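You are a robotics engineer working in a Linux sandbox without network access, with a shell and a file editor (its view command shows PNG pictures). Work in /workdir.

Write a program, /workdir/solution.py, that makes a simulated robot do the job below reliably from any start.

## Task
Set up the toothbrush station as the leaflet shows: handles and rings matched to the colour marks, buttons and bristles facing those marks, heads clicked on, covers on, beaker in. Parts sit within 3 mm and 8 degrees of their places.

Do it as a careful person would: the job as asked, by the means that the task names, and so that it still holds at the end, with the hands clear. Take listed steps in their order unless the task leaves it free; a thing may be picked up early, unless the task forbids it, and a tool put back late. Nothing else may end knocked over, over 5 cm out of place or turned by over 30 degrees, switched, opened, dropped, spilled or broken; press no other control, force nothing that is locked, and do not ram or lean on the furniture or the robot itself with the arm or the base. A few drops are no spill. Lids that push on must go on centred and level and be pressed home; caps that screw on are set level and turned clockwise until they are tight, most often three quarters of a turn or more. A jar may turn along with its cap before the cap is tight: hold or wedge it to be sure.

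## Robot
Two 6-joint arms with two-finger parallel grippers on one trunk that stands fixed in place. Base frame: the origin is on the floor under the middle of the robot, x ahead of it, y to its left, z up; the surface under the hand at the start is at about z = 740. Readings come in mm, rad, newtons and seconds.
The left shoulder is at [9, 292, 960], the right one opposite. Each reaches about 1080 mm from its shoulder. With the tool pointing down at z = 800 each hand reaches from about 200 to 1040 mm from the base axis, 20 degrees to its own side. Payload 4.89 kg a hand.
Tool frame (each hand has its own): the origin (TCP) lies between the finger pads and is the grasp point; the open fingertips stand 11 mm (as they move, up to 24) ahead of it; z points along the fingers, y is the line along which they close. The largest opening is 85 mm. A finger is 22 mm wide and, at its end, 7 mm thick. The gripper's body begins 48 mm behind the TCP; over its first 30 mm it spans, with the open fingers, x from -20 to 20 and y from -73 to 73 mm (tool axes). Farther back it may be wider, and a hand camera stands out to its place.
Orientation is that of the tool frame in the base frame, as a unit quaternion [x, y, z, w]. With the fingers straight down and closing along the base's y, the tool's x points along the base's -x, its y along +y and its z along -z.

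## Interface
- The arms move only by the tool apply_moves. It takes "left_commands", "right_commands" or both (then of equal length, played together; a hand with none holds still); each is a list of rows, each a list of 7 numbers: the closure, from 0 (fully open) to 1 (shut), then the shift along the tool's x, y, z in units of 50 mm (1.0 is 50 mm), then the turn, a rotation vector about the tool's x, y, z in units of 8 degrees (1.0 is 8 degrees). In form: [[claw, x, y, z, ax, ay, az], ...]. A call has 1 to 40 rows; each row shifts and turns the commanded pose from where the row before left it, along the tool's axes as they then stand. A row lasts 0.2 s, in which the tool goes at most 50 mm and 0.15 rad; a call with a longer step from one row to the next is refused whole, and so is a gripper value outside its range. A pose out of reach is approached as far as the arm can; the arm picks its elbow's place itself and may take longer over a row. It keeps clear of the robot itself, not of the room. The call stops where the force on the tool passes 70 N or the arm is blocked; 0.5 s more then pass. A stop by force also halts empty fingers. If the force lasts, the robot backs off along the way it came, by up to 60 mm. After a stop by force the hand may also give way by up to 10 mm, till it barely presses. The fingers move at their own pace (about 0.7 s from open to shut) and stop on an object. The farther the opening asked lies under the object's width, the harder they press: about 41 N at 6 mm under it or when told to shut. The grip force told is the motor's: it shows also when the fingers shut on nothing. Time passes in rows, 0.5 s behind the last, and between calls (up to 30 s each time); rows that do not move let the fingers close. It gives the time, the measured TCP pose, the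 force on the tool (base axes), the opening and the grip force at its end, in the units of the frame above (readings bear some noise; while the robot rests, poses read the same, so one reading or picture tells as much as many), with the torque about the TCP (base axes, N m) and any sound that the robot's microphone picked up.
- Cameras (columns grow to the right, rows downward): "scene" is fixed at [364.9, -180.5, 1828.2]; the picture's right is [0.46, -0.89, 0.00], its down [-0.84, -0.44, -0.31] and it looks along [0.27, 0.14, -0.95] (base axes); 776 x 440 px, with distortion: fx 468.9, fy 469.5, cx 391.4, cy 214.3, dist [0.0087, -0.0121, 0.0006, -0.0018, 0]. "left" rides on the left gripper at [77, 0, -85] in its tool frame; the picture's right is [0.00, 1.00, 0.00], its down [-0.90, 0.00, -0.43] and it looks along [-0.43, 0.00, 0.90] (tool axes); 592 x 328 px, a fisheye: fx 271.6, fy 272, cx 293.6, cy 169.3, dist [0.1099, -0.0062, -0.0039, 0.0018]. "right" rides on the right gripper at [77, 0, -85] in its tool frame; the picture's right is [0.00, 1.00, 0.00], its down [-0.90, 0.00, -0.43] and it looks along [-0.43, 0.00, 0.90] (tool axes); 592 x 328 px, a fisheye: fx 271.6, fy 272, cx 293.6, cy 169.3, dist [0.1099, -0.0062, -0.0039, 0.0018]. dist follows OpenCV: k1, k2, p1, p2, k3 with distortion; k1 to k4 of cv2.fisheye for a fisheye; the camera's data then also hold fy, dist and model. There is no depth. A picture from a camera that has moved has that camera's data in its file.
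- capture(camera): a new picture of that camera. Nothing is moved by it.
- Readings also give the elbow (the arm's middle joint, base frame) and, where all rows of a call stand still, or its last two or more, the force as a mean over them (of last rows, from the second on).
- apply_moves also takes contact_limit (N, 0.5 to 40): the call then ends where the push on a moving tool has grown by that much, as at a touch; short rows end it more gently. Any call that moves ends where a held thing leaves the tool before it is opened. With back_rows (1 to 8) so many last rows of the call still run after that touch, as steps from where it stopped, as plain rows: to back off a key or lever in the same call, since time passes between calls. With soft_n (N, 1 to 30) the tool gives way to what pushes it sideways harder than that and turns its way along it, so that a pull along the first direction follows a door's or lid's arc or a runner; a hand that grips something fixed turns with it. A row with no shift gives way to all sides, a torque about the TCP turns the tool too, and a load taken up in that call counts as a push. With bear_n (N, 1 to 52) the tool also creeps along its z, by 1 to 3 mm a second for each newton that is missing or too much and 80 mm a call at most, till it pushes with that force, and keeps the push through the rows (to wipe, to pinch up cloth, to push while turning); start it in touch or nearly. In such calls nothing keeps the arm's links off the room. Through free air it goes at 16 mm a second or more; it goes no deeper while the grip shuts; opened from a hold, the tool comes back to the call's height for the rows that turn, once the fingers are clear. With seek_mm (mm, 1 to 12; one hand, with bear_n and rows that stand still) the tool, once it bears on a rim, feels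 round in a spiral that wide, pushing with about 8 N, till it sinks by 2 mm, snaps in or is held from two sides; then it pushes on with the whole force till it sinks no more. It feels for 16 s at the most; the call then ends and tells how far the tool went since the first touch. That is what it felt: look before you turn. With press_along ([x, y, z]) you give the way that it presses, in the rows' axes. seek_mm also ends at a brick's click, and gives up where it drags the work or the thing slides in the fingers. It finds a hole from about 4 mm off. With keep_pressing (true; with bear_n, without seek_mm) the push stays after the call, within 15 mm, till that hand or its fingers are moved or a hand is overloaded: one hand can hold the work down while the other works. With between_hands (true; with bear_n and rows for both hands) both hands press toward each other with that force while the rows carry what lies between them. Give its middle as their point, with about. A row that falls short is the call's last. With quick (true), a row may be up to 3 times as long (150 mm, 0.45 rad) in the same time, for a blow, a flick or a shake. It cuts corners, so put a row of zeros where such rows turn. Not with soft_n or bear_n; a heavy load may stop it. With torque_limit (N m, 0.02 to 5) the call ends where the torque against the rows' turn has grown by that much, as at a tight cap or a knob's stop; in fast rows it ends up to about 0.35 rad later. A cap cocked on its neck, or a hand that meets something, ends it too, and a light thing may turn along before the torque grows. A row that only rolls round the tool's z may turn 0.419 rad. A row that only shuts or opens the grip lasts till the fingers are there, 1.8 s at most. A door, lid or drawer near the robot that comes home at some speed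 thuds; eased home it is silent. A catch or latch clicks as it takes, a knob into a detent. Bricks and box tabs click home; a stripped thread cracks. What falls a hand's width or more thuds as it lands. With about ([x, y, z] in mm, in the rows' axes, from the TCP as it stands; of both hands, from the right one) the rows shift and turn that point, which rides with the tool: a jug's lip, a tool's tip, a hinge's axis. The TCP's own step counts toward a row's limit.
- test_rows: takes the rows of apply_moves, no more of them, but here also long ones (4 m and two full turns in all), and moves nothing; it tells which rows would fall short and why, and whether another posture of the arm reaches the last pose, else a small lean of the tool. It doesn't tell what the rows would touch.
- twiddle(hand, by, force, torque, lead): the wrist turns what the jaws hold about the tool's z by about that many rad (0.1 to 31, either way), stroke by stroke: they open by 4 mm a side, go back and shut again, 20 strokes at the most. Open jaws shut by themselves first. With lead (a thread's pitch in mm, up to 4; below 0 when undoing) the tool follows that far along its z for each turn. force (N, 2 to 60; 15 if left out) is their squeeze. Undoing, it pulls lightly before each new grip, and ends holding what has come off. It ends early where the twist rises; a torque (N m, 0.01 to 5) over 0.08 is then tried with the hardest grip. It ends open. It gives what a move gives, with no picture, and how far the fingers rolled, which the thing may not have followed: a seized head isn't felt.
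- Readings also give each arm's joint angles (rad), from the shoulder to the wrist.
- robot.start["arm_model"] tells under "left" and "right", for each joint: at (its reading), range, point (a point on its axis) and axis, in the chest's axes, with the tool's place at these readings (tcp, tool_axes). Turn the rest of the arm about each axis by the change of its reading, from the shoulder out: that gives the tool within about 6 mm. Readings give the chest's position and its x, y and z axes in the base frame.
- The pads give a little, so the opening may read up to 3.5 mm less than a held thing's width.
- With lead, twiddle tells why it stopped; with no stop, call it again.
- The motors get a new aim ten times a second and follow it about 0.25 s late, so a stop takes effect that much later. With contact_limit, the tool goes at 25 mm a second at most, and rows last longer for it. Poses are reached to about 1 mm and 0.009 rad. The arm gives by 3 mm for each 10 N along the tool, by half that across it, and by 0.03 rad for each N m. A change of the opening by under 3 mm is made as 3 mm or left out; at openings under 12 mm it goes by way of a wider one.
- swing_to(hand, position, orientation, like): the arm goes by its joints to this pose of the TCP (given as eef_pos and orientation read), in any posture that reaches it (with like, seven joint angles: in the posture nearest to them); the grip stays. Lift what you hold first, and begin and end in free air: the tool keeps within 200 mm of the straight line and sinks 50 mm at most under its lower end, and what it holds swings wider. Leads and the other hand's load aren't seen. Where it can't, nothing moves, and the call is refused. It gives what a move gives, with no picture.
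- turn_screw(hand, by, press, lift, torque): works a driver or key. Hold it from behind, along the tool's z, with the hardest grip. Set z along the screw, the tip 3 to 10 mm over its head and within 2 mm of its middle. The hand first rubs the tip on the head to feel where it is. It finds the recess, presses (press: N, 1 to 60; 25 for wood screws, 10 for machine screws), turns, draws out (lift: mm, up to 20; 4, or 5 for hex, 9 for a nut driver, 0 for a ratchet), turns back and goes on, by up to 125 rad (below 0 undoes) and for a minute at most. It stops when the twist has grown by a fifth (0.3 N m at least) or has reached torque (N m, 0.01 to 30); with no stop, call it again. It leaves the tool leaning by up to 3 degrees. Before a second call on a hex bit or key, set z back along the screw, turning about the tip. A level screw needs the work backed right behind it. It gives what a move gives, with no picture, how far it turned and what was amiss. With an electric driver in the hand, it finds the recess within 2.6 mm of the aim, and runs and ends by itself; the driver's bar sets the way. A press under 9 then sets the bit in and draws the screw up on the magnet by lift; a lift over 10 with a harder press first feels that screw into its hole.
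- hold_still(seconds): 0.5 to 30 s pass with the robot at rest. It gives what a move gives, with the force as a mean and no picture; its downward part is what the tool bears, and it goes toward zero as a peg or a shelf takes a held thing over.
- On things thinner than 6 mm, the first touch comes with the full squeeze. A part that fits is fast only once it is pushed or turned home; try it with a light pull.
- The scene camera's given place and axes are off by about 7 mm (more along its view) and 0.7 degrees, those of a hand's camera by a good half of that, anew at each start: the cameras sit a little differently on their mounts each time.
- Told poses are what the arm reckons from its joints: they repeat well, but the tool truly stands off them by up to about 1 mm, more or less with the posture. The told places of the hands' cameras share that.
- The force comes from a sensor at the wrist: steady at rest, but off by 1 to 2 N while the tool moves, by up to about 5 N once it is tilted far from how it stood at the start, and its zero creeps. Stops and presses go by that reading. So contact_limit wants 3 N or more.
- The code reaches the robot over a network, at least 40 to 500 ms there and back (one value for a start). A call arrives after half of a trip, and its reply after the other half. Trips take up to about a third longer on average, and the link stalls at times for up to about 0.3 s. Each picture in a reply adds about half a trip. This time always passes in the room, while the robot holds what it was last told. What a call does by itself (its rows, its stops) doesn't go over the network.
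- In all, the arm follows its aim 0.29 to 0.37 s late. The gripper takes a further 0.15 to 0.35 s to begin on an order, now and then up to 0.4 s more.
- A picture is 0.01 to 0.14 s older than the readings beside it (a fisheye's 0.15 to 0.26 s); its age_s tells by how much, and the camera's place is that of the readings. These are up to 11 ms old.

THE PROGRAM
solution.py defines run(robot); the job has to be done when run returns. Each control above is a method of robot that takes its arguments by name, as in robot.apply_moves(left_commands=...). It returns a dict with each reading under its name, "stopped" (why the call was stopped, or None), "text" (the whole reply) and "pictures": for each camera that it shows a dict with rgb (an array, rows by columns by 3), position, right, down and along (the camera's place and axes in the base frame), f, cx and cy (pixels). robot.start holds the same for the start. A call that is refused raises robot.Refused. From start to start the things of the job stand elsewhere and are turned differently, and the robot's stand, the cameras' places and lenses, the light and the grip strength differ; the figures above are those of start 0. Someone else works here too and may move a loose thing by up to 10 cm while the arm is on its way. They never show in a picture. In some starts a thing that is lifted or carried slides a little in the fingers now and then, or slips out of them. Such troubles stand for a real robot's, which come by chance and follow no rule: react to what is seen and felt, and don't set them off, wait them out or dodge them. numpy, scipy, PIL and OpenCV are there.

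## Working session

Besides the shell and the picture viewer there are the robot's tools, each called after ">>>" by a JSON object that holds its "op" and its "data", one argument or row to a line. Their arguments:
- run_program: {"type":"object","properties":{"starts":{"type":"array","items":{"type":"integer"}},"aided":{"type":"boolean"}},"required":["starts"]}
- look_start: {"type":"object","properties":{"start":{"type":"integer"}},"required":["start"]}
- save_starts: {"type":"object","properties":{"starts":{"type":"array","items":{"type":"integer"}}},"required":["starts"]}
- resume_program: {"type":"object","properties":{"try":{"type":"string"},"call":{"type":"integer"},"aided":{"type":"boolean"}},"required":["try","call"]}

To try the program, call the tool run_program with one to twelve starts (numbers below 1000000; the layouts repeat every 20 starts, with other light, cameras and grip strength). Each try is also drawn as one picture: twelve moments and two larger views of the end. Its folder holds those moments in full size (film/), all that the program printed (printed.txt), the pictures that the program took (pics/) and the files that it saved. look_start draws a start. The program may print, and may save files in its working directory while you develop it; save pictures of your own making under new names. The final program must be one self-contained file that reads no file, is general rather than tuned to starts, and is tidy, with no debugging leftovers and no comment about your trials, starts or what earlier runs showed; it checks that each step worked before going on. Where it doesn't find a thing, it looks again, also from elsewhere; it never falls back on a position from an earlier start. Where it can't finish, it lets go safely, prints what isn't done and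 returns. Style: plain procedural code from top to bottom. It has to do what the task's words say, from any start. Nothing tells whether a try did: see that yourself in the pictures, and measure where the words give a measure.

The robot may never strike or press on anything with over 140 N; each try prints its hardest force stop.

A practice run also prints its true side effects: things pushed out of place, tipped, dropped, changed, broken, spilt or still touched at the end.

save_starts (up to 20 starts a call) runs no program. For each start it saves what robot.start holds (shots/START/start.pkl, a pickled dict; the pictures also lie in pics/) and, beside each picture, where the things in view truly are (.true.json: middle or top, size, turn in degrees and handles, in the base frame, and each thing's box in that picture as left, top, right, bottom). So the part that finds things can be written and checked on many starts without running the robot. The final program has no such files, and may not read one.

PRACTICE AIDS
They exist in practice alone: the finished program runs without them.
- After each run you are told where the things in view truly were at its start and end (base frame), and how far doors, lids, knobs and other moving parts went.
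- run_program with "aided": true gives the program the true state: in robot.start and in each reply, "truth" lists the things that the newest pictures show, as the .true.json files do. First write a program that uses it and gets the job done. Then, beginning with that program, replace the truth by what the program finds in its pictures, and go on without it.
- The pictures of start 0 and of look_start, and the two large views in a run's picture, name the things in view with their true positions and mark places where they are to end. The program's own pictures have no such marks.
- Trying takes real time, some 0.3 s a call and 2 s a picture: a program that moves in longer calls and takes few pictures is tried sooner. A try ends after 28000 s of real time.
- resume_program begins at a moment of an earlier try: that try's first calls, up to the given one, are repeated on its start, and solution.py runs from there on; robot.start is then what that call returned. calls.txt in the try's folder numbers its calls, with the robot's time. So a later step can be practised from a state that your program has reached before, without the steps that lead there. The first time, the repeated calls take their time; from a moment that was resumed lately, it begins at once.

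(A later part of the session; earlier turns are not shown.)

>>> {"op": "run_program", "data": {
  "starts": [69,70,71,72,73,74,75,76,77,78,79,80]
}}

```text
start 69: the program did not end by itself; ended at 88 s after 47 calls; force stops 0; side effects: none; picture: runs/031_start69/film.png
truly, at the start (base frame, mm): charging base middle [466.0, 30.0, 757.0], turned -93.0 degrees; green brush handle middle [739.0, 81.0, 814.0], turned 61.0 degrees; green ring middle [823.0, 461.0, 744.0], turned 179.0 degrees; clear brush cover middle [469.0, -181.0, 782.0], turned 126.0 degrees; orange brush handle middle [646.0, 220.0, 814.0], turned 162.0 degrees; orange ring middle [581.0, 224.0, 744.0], turned 38.0 degrees; clear brush cover middle [688.0, -81.0, 782.0], turned 120.0 degrees; purple brush handle middle [834.0, 96.0, 814.0], turned 122.0 degrees; purple ring middle [519.0, 374.0, 744.0], turned -109.0 degrees; clear brush cover middle [800.0, -128.0, 782.0], turned -138.0 degrees; pink brush handle middle [624.0, 111.0, 814.0], turned 62.0 degrees; pink ring middle [531.0, 240.0, 744.0], turned -75.0 degrees; clear brush cover middle [400.0, -250.0, 782.0], turned -126.0 degrees; teal rinse beaker middle [788.0, -369.0, 781.0], turned 157.0 degrees; brush head middle [622.0, -31.0, 783.0], turned -75.0 degrees; brush head middle [612.0, -85.0, 783.0], turned -140.0 degrees
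truly, at the end (base frame, mm): charging base middle [466.0, 30.0, 757.0], turned -93.0 degrees; green brush handle middle [739.0, 81.0, 814.0], turned 61.0 degrees; green ring middle [823.0, 461.0, 744.0], turned 179.0 degrees; clear brush cover middle [469.0, -181.0, 782.0], turned 126.0 degrees; orange brush handle middle [646.0, 220.0, 814.0], turned 162.0 degrees; orange ring middle [581.0, 224.0, 744.0], turned 38.0 degrees; clear brush cover middle [688.0, -81.0, 782.0], turned 120.0 degrees; purple brush handle middle [834.0, 96.0, 814.0], turned 122.0 degrees; purple ring middle [519.0, 374.0, 744.0], turned -109.0 degrees; clear brush cover middle [800.0, -128.0, 782.0], turned -138.0 degrees; pink brush handle middle [624.0, 111.0, 814.0], turned 62.0 degrees; pink ring middle [531.0, 240.0, 744.0], turned -75.0 degrees; clear brush cover middle [400.0, -250.0, 782.0], turned -126.0 degrees; teal rinse beaker middle [788.0, -369.0, 781.0], turned 157.0 degrees; brush head middle [622.0, -31.0, 783.0], turned -75.0 degrees; brush head middle [612.0, -85.0, 783.0], turned -140.0 degrees

start 70: the program ran to its end; ended at 1503 s after 691 calls; force stops 0; side effects: none; picture: runs/031_start70/film.png
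truly, at the start (base frame, mm): charging base middle [513.0, -67.0, 757.0], turned 165.0 degrees; green brush handle middle [739.0, 468.0, 814.0], turned -98.0 degrees; green ring middle [519.0, 466.0, 744.0], turned 118.0 degrees; clear brush cover middle [715.0, -206.0, 782.0], turned -2.0 degrees; orange brush handle middle [847.0, 362.0, 814.0], turned -137.0 degrees; orange ring middle [720.0, -70.0, 744.0], turned 12.0 degrees; clear brush cover middle [765.0, -139.0, 782.0], turned 31.0 degrees; purple brush handle middle [710.0, -12.0, 814.0], turned -153.0 degrees; purple ring middle [581.0, 230.0, 744.0], turned 36.0 degrees; clear brush cover middle [749.0, -385.0, 782.0], turned -137.0 degrees; pink brush handle middle [775.0, 302.0, 814.0], turned -128.0 degrees; pink ring middle [430.0, 377.0, 744.0], turned 124.0 degrees; clear brush cover middle [559.0, -226.0, 782.0], turned 134.0 degrees; teal rinse beaker middle [604.0, 90.0, 781.0], turned 167.0 degrees; brush head middle [637.0, -226.0, 783.0], turned -64.0 degrees; brush head middle [638.0, -280.0, 783.0], turned -129.0 degrees
truly, at the end (base frame, mm): charging base middle [513.0, -67.0, 757.0], turned 165.0 degrees; green brush handle middle [624.0, -96.0, 828.0], turned 167.0 degrees; green ring middle [624.0, -96.0, 876.0], turned 105.0 degrees; clear brush cover middle [518.0, -68.0, 914.0], turned -17.0 degrees; orange brush handle middle [572.0, -83.0, 828.0], turned 166.0 degrees; orange ring middle [572.0, -83.0, 876.0], turned 42.0 degrees; clear brush cover middle [465.0, -54.0, 914.0], turned -164.0 degrees; purple brush handle middle [518.0, -68.0, 828.0], turned 165.0 degrees; purple ring middle [518.0, -68.0, 876.0], turned 21.0 degrees; clear brush cover middle [624.0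, -96.0, 914.0], turned -152.0 degrees; pink brush handle middle [465.0, -54.0, 828.0], turned 165.0 degrees; pink ring middle [465.0, -54.0, 876.0], turned 108.0 degrees; clear brush cover middle [572.0, -83.0, 914.0], turned 119.0 degrees; teal rinse beaker middle [406.0, -38.0, 803.0], turned 153.0 degrees; brush head middle [465.0, -53.0, 916.0], turned 163.0 degrees; brush head middle [518.0, -67.0, 916.0], turned 165.0 degrees

start 71: the program did not end by itself; ended at 94 s after 48 calls; force stops 0; side effects: none; picture: runs/031_start71/film.png
truly, at the start (base frame, mm): charging base middle [747.0, 171.0, 757.0], turned 8.0 degrees; green brush handle middle [654.0, 531.0, 814.0], turned 90.0 degrees; green ring middle [543.0, 473.0, 744.0], turned 161.0 degrees; clear brush cover middle [775.0, 65.0, 782.0], turned 94.0 degrees; orange brush handle middle [814.0, 469.0, 814.0], turned -168.0 degrees; orange ring middle [543.0, 250.0, 744.0], turned 109.0 degrees; clear brush cover middle [885.0, -125.0, 782.0], turned -162.0 degrees; purple brush handle middle [732.0, 7.0, 814.0], turned 31.0 degrees; purple ring middle [916.0, 324.0, 744.0], turned -173.0 degrees; clear brush cover middle [766.0, -155.0, 782.0], turned 56.0 degrees; pink brush handle middle [519.0, 414.0, 814.0], turned -125.0 degrees; pink ring middle [647.0, 13.0, 744.0], turned -175.0 degrees; clear brush cover middle [685.0, -137.0, 782.0], turned 91.0 degrees; teal rinse beaker middle [572.0, 9.0, 781.0], turned -36.0 degrees; brush head middle [645.0, -192.0, 783.0], turned -69.0 degrees; brush head middle [642.0, -246.0, 783.0], turned -134.0 degrees
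truly, at the end (base frame, mm): charging base middle [747.0, 171.0, 757.0], turned 8.0 degrees; green brush handle middle [654.0, 531.0, 814.0], turned 90.0 degrees; green ring middle [543.0, 473.0, 744.0], turned 161.0 degrees; clear brush cover middle [775.0, 65.0, 782.0], turned 94.0 degrees; orange brush handle middle [814.0, 469.0, 814.0], turned -168.0 degrees; orange ring middle [543.0, 250.0, 744.0], turned 109.0 degrees; clear brush cover middle [885.0, -125.0, 782.0], turned -162.0 degrees; purple brush handle middle [732.0, 7.0, 814.0], turned 31.0 degrees; purple ring middle [916.0, 324.0, 744.0], turned -173.0 degrees; clear brush cover middle [766.0, -155.0, 782.0], turned 56.0 degrees; pink brush handle middle [519.0, 414.0, 814.0], turned -125.0 degrees; pink ring middle [647.0, 13.0, 744.0], turned -175.0 degrees; clear brush cover middle [685.0, -137.0, 782.0], turned 91.0 degrees; teal rinse beaker middle [572.0, 9.0, 781.0], turned -36.0 degrees; brush head middle [645.0, -192.0, 783.0], turned -69.0 degrees; brush head middle [642.0, -246.0, 783.0], turned -134.0 degrees

start 72: the program ran to its end; ended at 1694 s after 733 calls; force stops 0; side effects: none; picture: runs/031_start72/film.png
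truly, at the start (base frame, mm): charging base middle [573.0, -36.0, 757.0], turned -91.0 degrees; green brush handle middle [762.0, 19.0, 814.0], turned 171.0 degrees; green ring middle [501.0, 180.0, 744.0], turned 2.0 degrees; clear brush cover middle [366.0, -87.0, 782.0], turned 152.0 degrees; orange brush handle middle [549.0, 266.0, 814.0], turned -168.0 degrees; orange ring middle [594.0, 462.0, 744.0], turned 2.0 degrees; clear brush cover middle [540.0, -230.0, 782.0], turned 155.0 degrees; purple brush handle middle [442.0, 404.0, 814.0], turned 41.0 degrees; purple ring middle [746.0, 122.0, 744.0], turned -170.0 degrees; clear brush cover middle [483.0, -105.0, 782.0], turned 65.0 degrees; pink brush handle middle [436.0, 156.0, 814.0], turned 178.0 degrees; pink ring middle [667.0, 56.0, 744.0], turned -49.0 degrees; clear brush cover middle [698.0, -148.0, 782.0], turned -167.0 degrees; teal rinse beaker middle [762.0, -296.0, 781.0], turned 30.0 degrees; brush head middle [528.0, -299.0, 783.0], turned -50.0 degrees; brush head middle [542.0, -351.0, 783.0], turned -115.0 degrees
truly, at the end (base frame, mm): charging base middle [573.0, -36.0, 757.0], turned -91.0 degrees; green brush handle middle [575.0, 79.0, 828.0], turned -91.0 degrees; green ring middle [575.0, 80.0, 876.0], turned -89.0 degrees; clear brush cover middle [574.0, 24.0, 914.0], turned 62.0 degrees; orange brush handle middle [574.0, 24.0, 828.0], turned -92.0 degrees; orange ring middle [574.0, 23.0, 876.0], turned -91.0 degrees; clear brush cover middle [573.0, -32.0, 914.0], turned 64.0 degrees; purple brush handle middle [572.0, -32.0, 828.0], turned -92.0 degrees; purple ring middle [573.0, -32.0, 876.0], turned 101.0 degrees; clear brush cover middle [571.0, -87.0, 914.0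], turned -26.0 degrees; pink brush handle middle [572.0, -87.0, 828.0], turned -91.0 degrees; pink ring middle [572.0, -87.0, 876.0], turned 67.0 degrees; clear brush cover middle [575.0, 80.0, 914.0], turned 103.0 degrees; teal rinse beaker middle [570.0, -147.0, 803.0], turned 118.0 degrees; brush head middle [573.0, 24.0, 916.0], turned -89.0 degrees; brush head middle [572.0, -32.0, 916.0], turned -90.0 degrees

start 73: the program ran to its end; ended at 1447 s after 712 calls; force stops 0; side effects: none; picture: runs/031_start73/film.png
truly, at the start (base frame, mm): charging base middle [688.0, -39.0, 757.0], turned -90.0 degrees; green brush handle middle [713.0, 339.0, 814.0], turned 18.0 degrees; green ring middle [553.0, 56.0, 744.0], turned -27.0 degrees; clear brush cover middle [781.0, -73.0, 782.0], turned -160.0 degrees; orange brush handle middle [498.0, 176.0, 814.0], turned -161.0 degrees; orange ring middle [844.0, 94.0, 744.0], turned 37.0 degrees; clear brush cover middle [908.0, -331.0, 782.0], turned 152.0 degrees; purple brush handle middle [781.0, 18.0, 814.0], turned 63.0 degrees; clear brush cover middle [923.0, -382.0, 782.0], turned -116.0 degrees; pink brush handle middle [484.0, -36.0, 814.0], turned -58.0 degrees; pink ring middle [770.0, -155.0, 744.0], turned -104.0 degrees; clear brush cover middle [694.0, -239.0, 782.0], turned 164.0 degrees; teal rinse beaker middle [828.0, -261.0, 781.0], turned -3.0 degrees; brush head middle [551.0, -121.0, 783.0], turned -65.0 degrees; brush head middle [551.0, -175.0, 783.0], turned -130.0 degrees; brush head middle [551.0, -230.0, 783.0], turned -90.0 degrees
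truly, at the end (base frame, mm): charging base middle [688.0, -39.0, 757.0], turned -90.0 degrees; green brush handle middle [688.0, 76.0, 828.0], turned -90.0 degrees; green ring middle [688.0, 75.0, 876.0], turned -109.0 degrees; clear brush cover middle [687.0, 75.0, 914.0], turned 65.0 degrees; orange brush handle middle [689.0, 20.0, 828.0], turned -91.0 degrees; orange ring middle [689.0, 20.0, 876.0], turned -53.0 degrees; clear brush cover middle [688.0, -34.0, 914.0], turned -28.0 degrees; purple brush handle middle [688.0, -34.0, 828.0], turned -90.0 degrees; purple ring middle [688.0, -34.0, 876.0], turned -81.0 degrees; clear brush cover middle [689.0, -89.0, 914.0], turned 154.0 degrees; pink brush handle middle [689.0, -89.0, 828.0], turned -90.0 degrees; pink ring middle [689.0, -89.0, 876.0], turned 169.0 degrees; clear brush cover middle [689.0, 20.0, 914.0], turned 75.0 degrees; teal rinse beaker middle [688.0, -150.0, 803.0], turned 87.0 degrees; brush head middle [687.0, 76.0, 916.0], turned -90.0 degrees; brush head middle [688.0, -89.0, 916.0], turned -90.0 degrees

start 74: the program did not end by itself; ended at 117 s after 47 calls; force stops 0; side effects: none; picture: runs/031_start74/film.png
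truly, at the start (base frame, mm): charging base middle [574.0, 48.0, 757.0], turned -160.0 degrees; green brush handle middle [807.0, 267.0, 814.0], turned 116.0 degrees; green ring middle [399.0, 224.0, 744.0], turned -148.0 degrees; clear brush cover middle [563.0, -198.0, 782.0], turned -137.0 degrees; orange brush handle middle [439.0, 289.0, 814.0], turned 175.0 degrees; orange ring middle [600.0, 347.0, 744.0], turned -73.0 degrees; clear brush cover middle [536.0, -324.0, 782.0], turned -74.0 degrees; purple brush handle middle [549.0, 423.0, 814.0], turned -39.0 degrees; purple ring middle [633.0, 517.0, 744.0], turned 164.0 degrees; clear brush cover middle [768.0, -87.0, 782.0], turned -133.0 degrees; pink brush handle middle [792.0, 368.0, 814.0], turned -31.0 degrees; pink ring middle [517.0, 194.0, 744.0], turned 42.0 degrees; clear brush cover middle [857.0, -162.0, 782.0], turned -84.0 degrees; teal rinse beaker middle [670.0, -119.0, 781.0], turned 17.0 degrees; brush head middle [671.0, -210.0, 783.0], turned -66.0 degrees; brush head middle [670.0, -264.0, 783.0], turned -131.0 degrees
truly, at the end (base frame, mm): charging base middle [574.0, 48.0, 757.0], turned -160.0 degrees; green brush handle middle [807.0, 267.0, 814.0], turned 116.0 degrees; green ring middle [399.0, 224.0, 744.0], turned -148.0 degrees; clear brush cover middle [563.0, -198.0, 782.0], turned -137.0 degrees; orange brush handle middle [439.0, 289.0, 814.0], turned 175.0 degrees; orange ring middle [600.0, 347.0, 744.0], turned -73.0 degrees; clear brush cover middle [536.0, -324.0, 782.0], turned -74.0 degrees; purple brush handle middle [549.0, 423.0, 814.0], turned -39.0 degrees; purple ring middle [633.0, 517.0, 744.0], turned 164.0 degrees; clear brush cover middle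 [768.0, -87.0, 782.0], turned -133.0 degrees; pink brush handle middle [792.0, 368.0, 814.0], turned -31.0 degrees; pink ring middle [517.0, 194.0, 744.0], turned 42.0 degrees; clear brush cover middle [857.0, -162.0, 782.0], turned -84.0 degrees; teal rinse beaker middle [670.0, -119.0, 781.0], turned 17.0 degrees; brush head middle [671.0, -210.0, 783.0], turned -66.0 degrees; brush head middle [670.0, -264.0, 783.0], turned -131.0 degrees

start 75: the program ran to its end; ended at 1467 s after 709 calls; force stops 0; side effects: none; picture: runs/031_start75/film.png
truly, at the start (base frame, mm): charging base middle [611.0, -60.0, 757.0], turned -176.0 degrees; green brush handle middle [789.0, 46.0, 814.0], turned -23.0 degrees; green ring middle [367.0, 181.0, 744.0], turned 53.0 degrees; clear brush cover middle [772.0, -463.0, 782.0], turned 65.0 degrees; orange brush handle middle [646.0, 122.0, 814.0], turned -31.0 degrees; orange ring middle [626.0, 53.0, 744.0], turned -15.0 degrees; clear brush cover middle [774.0, -296.0, 782.0], turned 163.0 degrees; purple brush handle middle [472.0, 193.0, 814.0], turned 4.0 degrees; purple ring middle [793.0, 283.0, 744.0], turned 138.0 degrees; clear brush cover middle [565.0, -155.0, 782.0], turned -129.0 degrees; pink brush handle middle [773.0, 152.0, 814.0], turned 65.0 degrees; pink ring middle [715.0, 73.0, 744.0], turned -30.0 degrees; clear brush cover middle [690.0, -498.0, 782.0], turned -112.0 degrees; teal rinse beaker middle [743.0, -188.0, 781.0], turned 112.0 degrees; brush head middle [561.0, -223.0, 783.0], turned -58.0 degrees; brush head middle [567.0, -277.0, 783.0], turned -123.0 degrees
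truly, at the end (base frame, mm): charging base middle [611.0, -60.0, 757.0], turned -176.0 degrees; green brush handle middle [726.0, -53.0, 828.0], turned -177.0 degrees; green ring middle [726.0, -53.0, 876.0], turned 57.0 degrees; clear brush cover middle [616.0, -60.0, 914.0], turned 69.0 degrees; orange brush handle middle [670.0, -56.0, 828.0], turned -177.0 degrees; orange ring middle [670.0, -56.0, 876.0], turned -10.0 degrees; clear brush cover middle [726.0, -53.0, 914.0], turned 166.0 degrees; purple brush handle middle [616.0, -60.0, 828.0], turned -177.0 degrees; purple ring middle [616.0, -60.0, 876.0], turned 141.0 degrees; clear brush cover middle [560.0, -63.0, 914.0], turned -125.0 degrees; pink brush handle middle [561.0, -63.0, 828.0], turned -176.0 degrees; pink ring middle [560.0, -63.0, 876.0], turned -27.0 degrees; clear brush cover middle [670.0, -55.0, 914.0], turned -108.0 degrees; teal rinse beaker middle [500.0, -67.0, 803.0], turned 116.0 degrees; brush head middle [561.0, -62.0, 916.0], turned -176.0 degrees; brush head middle [670.0, -55.0, 916.0], turned -177.0 degrees

start 76: the program ran to its end; ended at 1598 s after 697 calls; force stops 0; side effects: none; picture: runs/031_start76/film.png
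truly, at the start (base frame, mm): charging base middle [442.0, 141.0, 757.0], turned 96.0 degrees; green brush handle middle [739.0, 109.0, 814.0], turned 1.0 degrees; green ring middle [793.0, 322.0, 744.0], turned 63.0 degrees; clear brush cover middle [345.0, -221.0, 782.0], turned 53.0 degrees; orange brush handle middle [707.0, 372.0, 814.0], turned -174.0 degrees; orange ring middle [731.0, 223.0, 744.0], turned -166.0 degrees; clear brush cover middle [670.0, 56.0, 782.0], turned -132.0 degrees; purple brush handle middle [572.0, 188.0, 814.0], turned -155.0 degrees; purple ring middle [594.0, 83.0, 744.0], turned 137.0 degrees; clear brush cover middle [488.0, -87.0, 782.0], turned 82.0 degrees; pink brush handle middle [559.0, 341.0, 814.0], turned -17.0 degrees; pink ring middle [464.0, 363.0, 744.0], turned 14.0 degrees; clear brush cover middle [471.0, -388.0, 782.0], turned 148.0 degrees; teal rinse beaker middle [671.0, -138.0, 781.0], turned 74.0 degrees; brush head middle [538.0, -158.0, 783.0], turned -71.0 degrees; brush head middle [533.0, -212.0, 783.0], turned -136.0 degrees
truly, at the end (base frame, mm): charging base middle [442.0, 141.0, 757.0], turned 96.0 degrees; green brush handle middle [454.0, 26.0, 828.0], turned 96.0 degrees; green ring middle [455.0, 27.0, 876.0], turned 164.0 degrees; clear brush cover middle [448.0, 81.0, 914.0], turned 149.0 degrees; orange brush handle middle [449.0, 82.0, 828.0], turned 96.0 degrees; orange ring middle [448.0, 81.0, 876.0], turned -70.0 degrees; clear brush cover middle [455.0, 27.0, 914.0], turned -37.0 degrees; purple brush handle middle [443.0, 137.0, 828.0], turned 97.0 degrees; purple ring middle [443.0, 136.0, 876.0], turned -130.0 degrees; clear brush cover middle [443.0, 136.0, 914.0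], turned 177.0 degrees; pink brush handle middle [437.0, 191.0, 828.0], turned 95.0 degrees; pink ring middle [437.0, 191.0, 876.0], turned 111.0 degrees; clear brush cover middle [437.0, 191.0, 914.0], turned 34.0 degrees; teal rinse beaker middle [431.0, 251.0, 803.0], turned -9.0 degrees; brush head middle [438.0, 191.0, 916.0], turned 97.0 degrees; brush head middle [449.0, 82.0, 916.0], turned 97.0 degrees

start 77: the program did not end by itself; ended at 96 s after 47 calls; force stops 0; side effects: none; picture: runs/031_start77/film.png
truly, at the start (base frame, mm): charging base middle [708.0, -49.0, 757.0], turned -84.0 degrees; green brush handle middle [601.0, 392.0, 814.0], turned -47.0 degrees; green ring middle [828.0, 357.0, 744.0], turned 165.0 degrees; clear brush cover middle [818.0, -264.0, 782.0], turned -168.0 degrees; orange brush handle middle [868.0, 207.0, 814.0], turned 47.0 degrees; orange ring middle [844.0, -50.0, 744.0], turned -42.0 degrees; clear brush cover middle [611.0, -160.0, 782.0], turned -153.0 degrees; purple brush handle middle [601.0, 243.0, 814.0], turned -16.0 degrees; purple ring middle [885.0, 312.0, 744.0], turned -35.0 degrees; clear brush cover middle [814.0, -139.0, 782.0], turned 121.0 degrees; pink brush handle middle [858.0, 57.0, 814.0], turned -30.0 degrees; pink ring middle [654.0, 216.0, 744.0], turned -126.0 degrees; clear brush cover middle [706.0, -347.0, 782.0], turned -121.0 degrees; teal rinse beaker middle [546.0, -18.0, 781.0], turned 102.0 degrees; brush head middle [579.0, -265.0, 783.0], turned -85.0 degrees; brush head middle [560.0, -316.0, 783.0], turned -150.0 degrees
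truly, at the end (base frame, mm): charging base middle [708.0, -49.0, 757.0], turned -84.0 degrees; green brush handle middle [601.0, 392.0, 814.0], turned -47.0 degrees; green ring middle [828.0, 357.0, 744.0], turned 165.0 degrees; clear brush cover middle [818.0, -264.0, 782.0], turned -168.0 degrees; orange brush handle middle [868.0, 207.0, 814.0], turned 47.0 degrees; orange ring middle [844.0, -50.0, 744.0], turned -42.0 degrees; clear brush cover middle [611.0, -160.0, 782.0], turned -153.0 degrees; purple brush handle middle [601.0, 243.0, 814.0], turned -16.0 degrees; purple ring middle [885.0, 312.0, 744.0], turned -35.0 degrees; clear brush cover middle [814.0, -139.0, 782.0], turned 121.0 degrees; pink brush handle middle [858.0, 57.0, 814.0], turned -30.0 degrees; pink ring middle [654.0, 216.0, 744.0], turned -126.0 degrees; clear brush cover middle [706.0, -347.0, 782.0], turned -121.0 degrees; teal rinse beaker middle [546.0, -18.0, 781.0], turned 102.0 degrees; brush head middle [579.0, -265.0, 783.0], turned -85.0 degrees; brush head middle [560.0, -316.0, 783.0], turned -150.0 degrees

start 78: the program ran to its end; ended at 1665 s after 778 calls; force stops 0; side effects: none; picture: runs/031_start78/film.png
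truly, at the start (base frame, mm): charging base middle [439.0, 6.0, 757.0], turned 153.0 degrees; green brush handle middle [460.0, 367.0, 814.0], turned 112.0 degrees; green ring middle [554.0, 188.0, 744.0], turned 100.0 degrees; clear brush cover middle [839.0, -280.0, 782.0], turned -60.0 degrees; orange brush handle middle [390.0, 248.0, 814.0], turned 42.0 degrees; orange ring middle [760.0, 377.0, 744.0], turned 104.0 degrees; clear brush cover middle [736.0, -232.0, 782.0], turned -169.0 degrees; purple brush handle middle [531.0, 250.0, 814.0], turned 109.0 degrees; purple ring middle [430.0, 452.0, 744.0], turned 10.0 degrees; clear brush cover middle [450.0, -172.0, 782.0], turned 10.0 degrees; pink brush handle middle [453.0, 241.0, 814.0], turned -170.0 degrees; pink ring middle [684.0, 17.0, 744.0], turned 169.0 degrees; clear brush cover middle [667.0, -131.0, 782.0], turned -107.0 degrees; teal rinse beaker middle [667.0, -52.0, 781.0], turned 70.0 degrees; brush head middle [529.0, -159.0, 783.0], turned -64.0 degrees; brush head middle [530.0, -213.0, 783.0], turned -129.0 degrees
truly, at the end (base frame, mm): charging base middle [439.0, 6.0, 757.0], turned 153.0 degrees; green brush handle middle [542.0, -46.0, 828.0], turned 153.0 degrees; green ring middle [541.0, -46.0, 876.0], turned -109.0 degrees; clear brush cover middle [396.0, 29.0, 914.0], turned 93.0 degrees; orange brush handle middle [493.0, -21.0, 828.0], turned 153.0 degrees; orange ring middle [493.0, -21.0, 876.0], turned 77.0 degrees; clear brush cover middle [541.0, -46.0, 914.0], turned -16.0 degrees; purple brush handle middle [443.0, 4.0, 828.0], turned 153.0 degrees; purple ring middle [444.0, 4.0, 876.0], turned -16.0 degrees; clear brush cover middle [493.0, -21.0, 914.0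], turned 163.0 degrees; pink brush handle middle [395.0, 29.0, 828.0], turned 154.0 degrees; pink ring middle [396.0, 29.0, 876.0], turned 76.0 degrees; clear brush cover middle [444.0, 4.0, 914.0], turned 0.0 degrees; teal rinse beaker middle [340.0, 56.0, 803.0], turned 12.0 degrees; brush head middle [395.0, 29.0, 916.0], turned 153.0 degrees; brush head middle [493.0, -21.0, 916.0], turned 155.0 degrees

start 79: the program ran to its end; ended at 1594 s after 797 calls; force stops 0; side effects: none; picture: runs/031_start79/film.png
truly, at the start (base frame, mm): charging base middle [547.0, 93.0, 757.0], turned -1.0 degrees; green brush handle middle [616.0, 286.0, 814.0], turned 6.0 degrees; green ring middle [543.0, 229.0, 744.0], turned 122.0 degrees; clear brush cover middle [814.0, -269.0, 782.0], turned 82.0 degrees; orange brush handle middle [713.0, 262.0, 814.0], turned 120.0 degrees; orange ring middle [621.0, 542.0, 744.0], turned 88.0 degrees; clear brush cover middle [850.0, -164.0, 782.0], turned -68.0 degrees; purple brush handle middle [749.0, 188.0, 814.0], turned 25.0 degrees; purple ring middle [845.0, 405.0, 744.0], turned 88.0 degrees; clear brush cover middle [698.0, -3.0, 782.0], turned -29.0 degrees; pink brush handle middle [626.0, 395.0, 814.0], turned 48.0 degrees; pink ring middle [660.0, 184.0, 744.0], turned -119.0 degrees; clear brush cover middle [667.0, -77.0, 782.0], turned 163.0 degrees; teal rinse beaker middle [795.0, 1.0, 781.0], turned 145.0 degrees; brush head middle [715.0, -143.0, 783.0], turned -75.0 degrees; brush head middle [706.0, -197.0, 783.0], turned -140.0 degrees
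truly, at the end (base frame, mm): charging base middle [547.0, 94.0, 757.0], turned -1.0 degrees; green brush handle middle [433.0, 96.0, 828.0], turned 0.0 degrees; green ring middle [433.0, 97.0, 876.0], turned 119.0 degrees; clear brush cover middle [543.0, 94.0, 914.0], turned 80.0 degrees; orange brush handle middle [487.0, 95.0, 828.0], turned -3.0 degrees; orange ring middle [487.0, 94.0, 876.0], turned 79.0 degrees; clear brush cover middle [597.0, 91.0, 914.0], turned -70.0 degrees; purple brush handle middle [542.0, 94.0, 828.0], turned -1.0 degrees; purple ring middle [542.0, 94.0, 876.0], turned 87.0 degrees; clear brush cover middle [433.0, 97.0, 914.0], turned -24.0 degrees; pink brush handle middle [598.0, 92.0, 828.0], turned -1.0 degrees; pink ring middle [597.0, 91.0, 876.0], turned 161.0 degrees; clear brush cover middle [487.0, 94.0, 914.0], turned 162.0 degrees; teal rinse beaker middle [657.0, 91.0, 803.0], turned -9.0 degrees; brush head middle [433.0, 96.0, 916.0], turned 0.0 degrees; brush head middle [487.0, 94.0, 916.0], turned 0.0 degrees

start 80: the program ran to its end; ended at 1514 s after 698 calls; force stops 0; side effects: none; picture: runs/031_start80/film.png
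truly, at the start (base frame, mm): charging base middle [552.0, -123.0, 757.0], turned -37.0 degrees; green brush handle middle [609.0, 42.0, 814.0], turned 41.0 degrees; green ring middle [526.0, 142.0, 744.0], turned -73.0 degrees; clear brush cover middle [760.0, -373.0, 782.0], turned -142.0 degrees; orange brush handle middle [695.0, 406.0, 814.0], turned -121.0 degrees; orange ring middle [606.0, 449.0, 744.0], turned 129.0 degrees; clear brush cover middle [730.0, -421.0, 782.0], turned -94.0 degrees; purple brush handle middle [538.0, 92.0, 814.0], turned -80.0 degrees; purple ring middle [666.0, 52.0, 744.0], turned -85.0 degrees; clear brush cover middle [750.0, -154.0, 782.0], turned -66.0 degrees; pink brush handle middle [842.0, -68.0, 814.0], turned -14.0 degrees; pink ring middle [767.0, 167.0, 744.0], turned 62.0 degrees; clear brush cover middle [823.0, -431.0, 782.0], turned 92.0 degrees; teal rinse beaker middle [751.0, -258.0, 781.0], turned 98.0 degrees; brush head middle [642.0, -307.0, 783.0], turned -69.0 degrees; brush head middle [638.0, -361.0, 783.0], turned -134.0 degrees
truly, at the end (base frame, mm): charging base middle [552.0, -123.0, 757.0], turned -37.0 degrees; green brush handle middle [460.0, -53.0, 828.0], turned -37.0 degrees; green ring middle [460.0, -54.0, 876.0], turned -110.0 degrees; clear brush cover middle [549.0, -120.0, 914.0], turned -179.0 degrees; orange brush handle middle [504.0, -86.0, 828.0], turned -39.0 degrees; orange ring middle [503.0, -86.0, 876.0], turned 44.0 degrees; clear brush cover middle [460.0, -54.0, 914.0], turned -161.0 degrees; purple brush handle middle [548.0, -120.0, 828.0], turned -36.0 degrees; purple ring middle [549.0, -120.0, 876.0], turned -117.0 degrees; clear brush cover middle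 [592.0, -152.0, 914.0], turned -104.0 degrees; pink brush handle middle [591.0, -152.0, 828.0], turned -39.0 degrees; pink ring middle [591.0, -152.0, 876.0], turned 25.0 degrees; clear brush cover middle [503.0, -86.0, 914.0], turned 55.0 degrees; teal rinse beaker middle [640.0, -189.0, 803.0], turned -119.0 degrees; brush head middle [460.0, -54.0, 916.0], turned -37.0 degrees; brush head middle [591.0, -153.0, 916.0], turned -38.0 degrees
```

```bash
cd /workdir && for s in 69 71 74 77; do echo "#### $s"; ls runs/031_start$s | head; tail -n 25 runs/031_start$s/printed.txt | cut -c1-220; tail -n 4 runs/031_start$s/calls.txt | cut -c1-200; done; for s in 70 72 73 75 76 78 79 80; do echo "## $s: $(cat runs/031_start$s/printed.txt | tail -n 3 | cut -c1-200)"; done
```

```text
#### 69
calls.txt
film
film.png
pics
printed.txt
solution.py
44 83.8 s apply_moves
45 84.0 s capture
46 87.5 s apply_moves
47 87.6 s capture
#### 71
calls.txt
film
film.png
pics
printed.txt
solution.py
45 90.0 s apply_moves
46 90.1 s capture
47 93.5 s apply_moves
48 93.5 s capture
#### 74
calls.txt
film
film.png
pics
printed.txt
solution.py
44 112.2 s apply_moves
45 112.6 s capture
46 116.5 s apply_moves
47 116.9 s capture
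#### 77
calls.txt
film
film.png
pics
printed.txt
solution.py
44 92.1 s apply_moves
45 92.2 s capture
46 95.5 s apply_moves
47 95.6 s capture
## 70: 
## 72: 
## 73: 
## 75: 
## 76: 
## 78: 
## 79: 
## 80: 
```

```bash
cd /workdir && for s in 69 71 74 77; do echo "#### $s"; wc -c runs/031_start$s/printed.txt; ls -la runs/031_start$s/ ; ls runs/031_start$s/pics | tail -4; tail -n 14 runs/031_start$s/calls.txt | tr '\n' ';'; echo; done; ls runs/031_start70; sed -n 40,60p runs/031_start70/calls.txt | tr '\n' ';'
```

```text
#### 69
0 runs/031_start69/printed.txt
total 1688
drwxr-xr-x   4 agent agent    4096 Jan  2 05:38 .
drwxr-xr-x 108 agent agent    4096 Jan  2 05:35 ..
-rw-r--r--   1 agent agent     932 Jan  1  1970 calls.txt
drwxr-xr-x   2 agent agent    4096 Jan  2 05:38 film
-rw-r--r--   1 agent agent 1628017 Jan  1  1970 film.png
drwxr-xr-x   2 agent agent    4096 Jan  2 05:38 pics
-rw-r--r--   1 agent agent       0 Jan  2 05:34 printed.txt
-rw-r--r--   1 agent agent   76292 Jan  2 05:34 solution.py
057_right.json
057_right.png
059_right.json
059_right.png
34 59.4 s capture;35 62.9 s apply_moves;36 63.0 s capture;37 68.0 s apply_moves;38 72.5 s apply_moves;39 72.6 s capture;40 76.1 s apply_moves;41 76.3 s capture;42 80.0 s apply_moves;43 80.1 s capture;44 83.8 s apply_moves;45 84.0 s capture;46 87.5 s apply_moves;47 87.6 s capture;
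#### 71
0 runs/031_start71/printed.txt
total 1720
drwxr-xr-x   4 agent agent    4096 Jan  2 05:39 .
drwxr-xr-x 108 agent agent    4096 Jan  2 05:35 ..
-rw-r--r--   1 agent agent     953 Jan  1  1970 calls.txt
drwxr-xr-x   2 agent agent    4096 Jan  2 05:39 film
-rw-r--r--   1 agent agent 1660853 Jan  1  1970 film.png
drwxr-xr-x   2 agent agent    4096 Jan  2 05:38 pics
-rw-r--r--   1 agent agent       0 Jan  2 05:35 printed.txt
-rw-r--r--   1 agent agent   76292 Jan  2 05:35 solution.py
059_right.json
059_right.png
061_right.json
061_right.png
35 57.3 s capture;36 60.7 s apply_moves;37 60.8 s capture;38 74.7 s apply_moves;39 79.6 s apply_moves;40 79.7 s capture;41 83.1 s apply_moves;42 83.2 s capture;43 86.5 s apply_moves;44 86.6 s capture;45 90.0 s apply_moves;46 90.1 s capture;47 93.5 s apply_moves;48 93.5 s capture;
#### 74
0 runs/031_start74/printed.txt
total 1692
drwxr-xr-x   4 agent agent    4096 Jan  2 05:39 .
drwxr-xr-x 108 agent agent    4096 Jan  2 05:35 ..
-rw-r--r--   1 agent agent     940 Jan  1  1970 calls.txt
drwxr-xr-x   2 agent agent    4096 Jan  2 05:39 film
-rw-r--r--   1 agent agent 1630544 Jan  1  1970 film.png
drwxr-xr-x   2 agent agent    4096 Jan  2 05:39 pics
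-rw-r--r--   1 agent agent       0 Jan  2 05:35 printed.txt
-rw-r--r--   1 agent agent   76292 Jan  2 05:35 solution.py
058_right.json
058_right.png
061_right.json
061_right.png
34 84.0 s capture;35 88.5 s apply_moves;36 88.8 s capture;37 94.5 s apply_moves;38 99.2 s apply_moves;39 99.6 s capture;40 103.4 s apply_moves;41 103.8 s capture;42 107.8 s apply_moves;43 108.1 s capture;44 112.2 s apply_moves;45 112.6 s capture;46 116.5 s apply_moves;47 116.9 s capture;
#### 77
0 runs/031_start77/printed.txt
total 1732
drwxr-xr-x   4 agent agent    4096 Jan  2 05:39 .
drwxr-xr-x 108 agent agent    4096 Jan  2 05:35 ..
-rw-r--r--   1 agent agent     932 Jan  1  1970 calls.txt
drwxr-xr-x   2 agent agent    4096 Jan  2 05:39 film
-rw-r--r--   1 agent agent 1671794 Jan  1  1970 film.png
drwxr-xr-x   2 agent agent    4096 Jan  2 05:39 pics
-rw-r--r--   1 agent agent       0 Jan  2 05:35 printed.txt
-rw-r--r--   1 agent agent   76292 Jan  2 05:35 solution.py
058_right.json
058_right.png
060_right.json
060_right.png
34 67.2 s capture;35 70.6 s apply_moves;36 70.7 s capture;37 76.7 s apply_moves;38 81.5 s apply_moves;39 81.6 s capture;40 84.9 s apply_moves;41 85.0 s capture;42 88.4 s apply_moves;43 88.5 s capture;44 92.1 s apply_moves;45 92.2 s capture;46 95.5 s apply_moves;47 95.6 s capture;
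calls.txt
film
film.png
pics
printed.txt
solution.py
40 82.5 s apply_moves;41 82.8 s capture;42 86.6 s apply_moves;43 86.9 s capture;44 90.5 s apply_moves;45 90.8 s capture;46 94.4 s apply_moves;47 94.7 s capture;48 128.7 s apply_moves;49 129.0 s capture;50 132.3 s apply_moves;51 132.5 s capture;52 135.8 s apply_moves;53 136.1 s capture;54 139.5 s apply_moves;55 143.0 s apply_moves;56 143.3 s capture;57 147.0 s apply_moves;58 147.3 s capture;59 151.8 s apply_moves;60 152.1 s capture;
```

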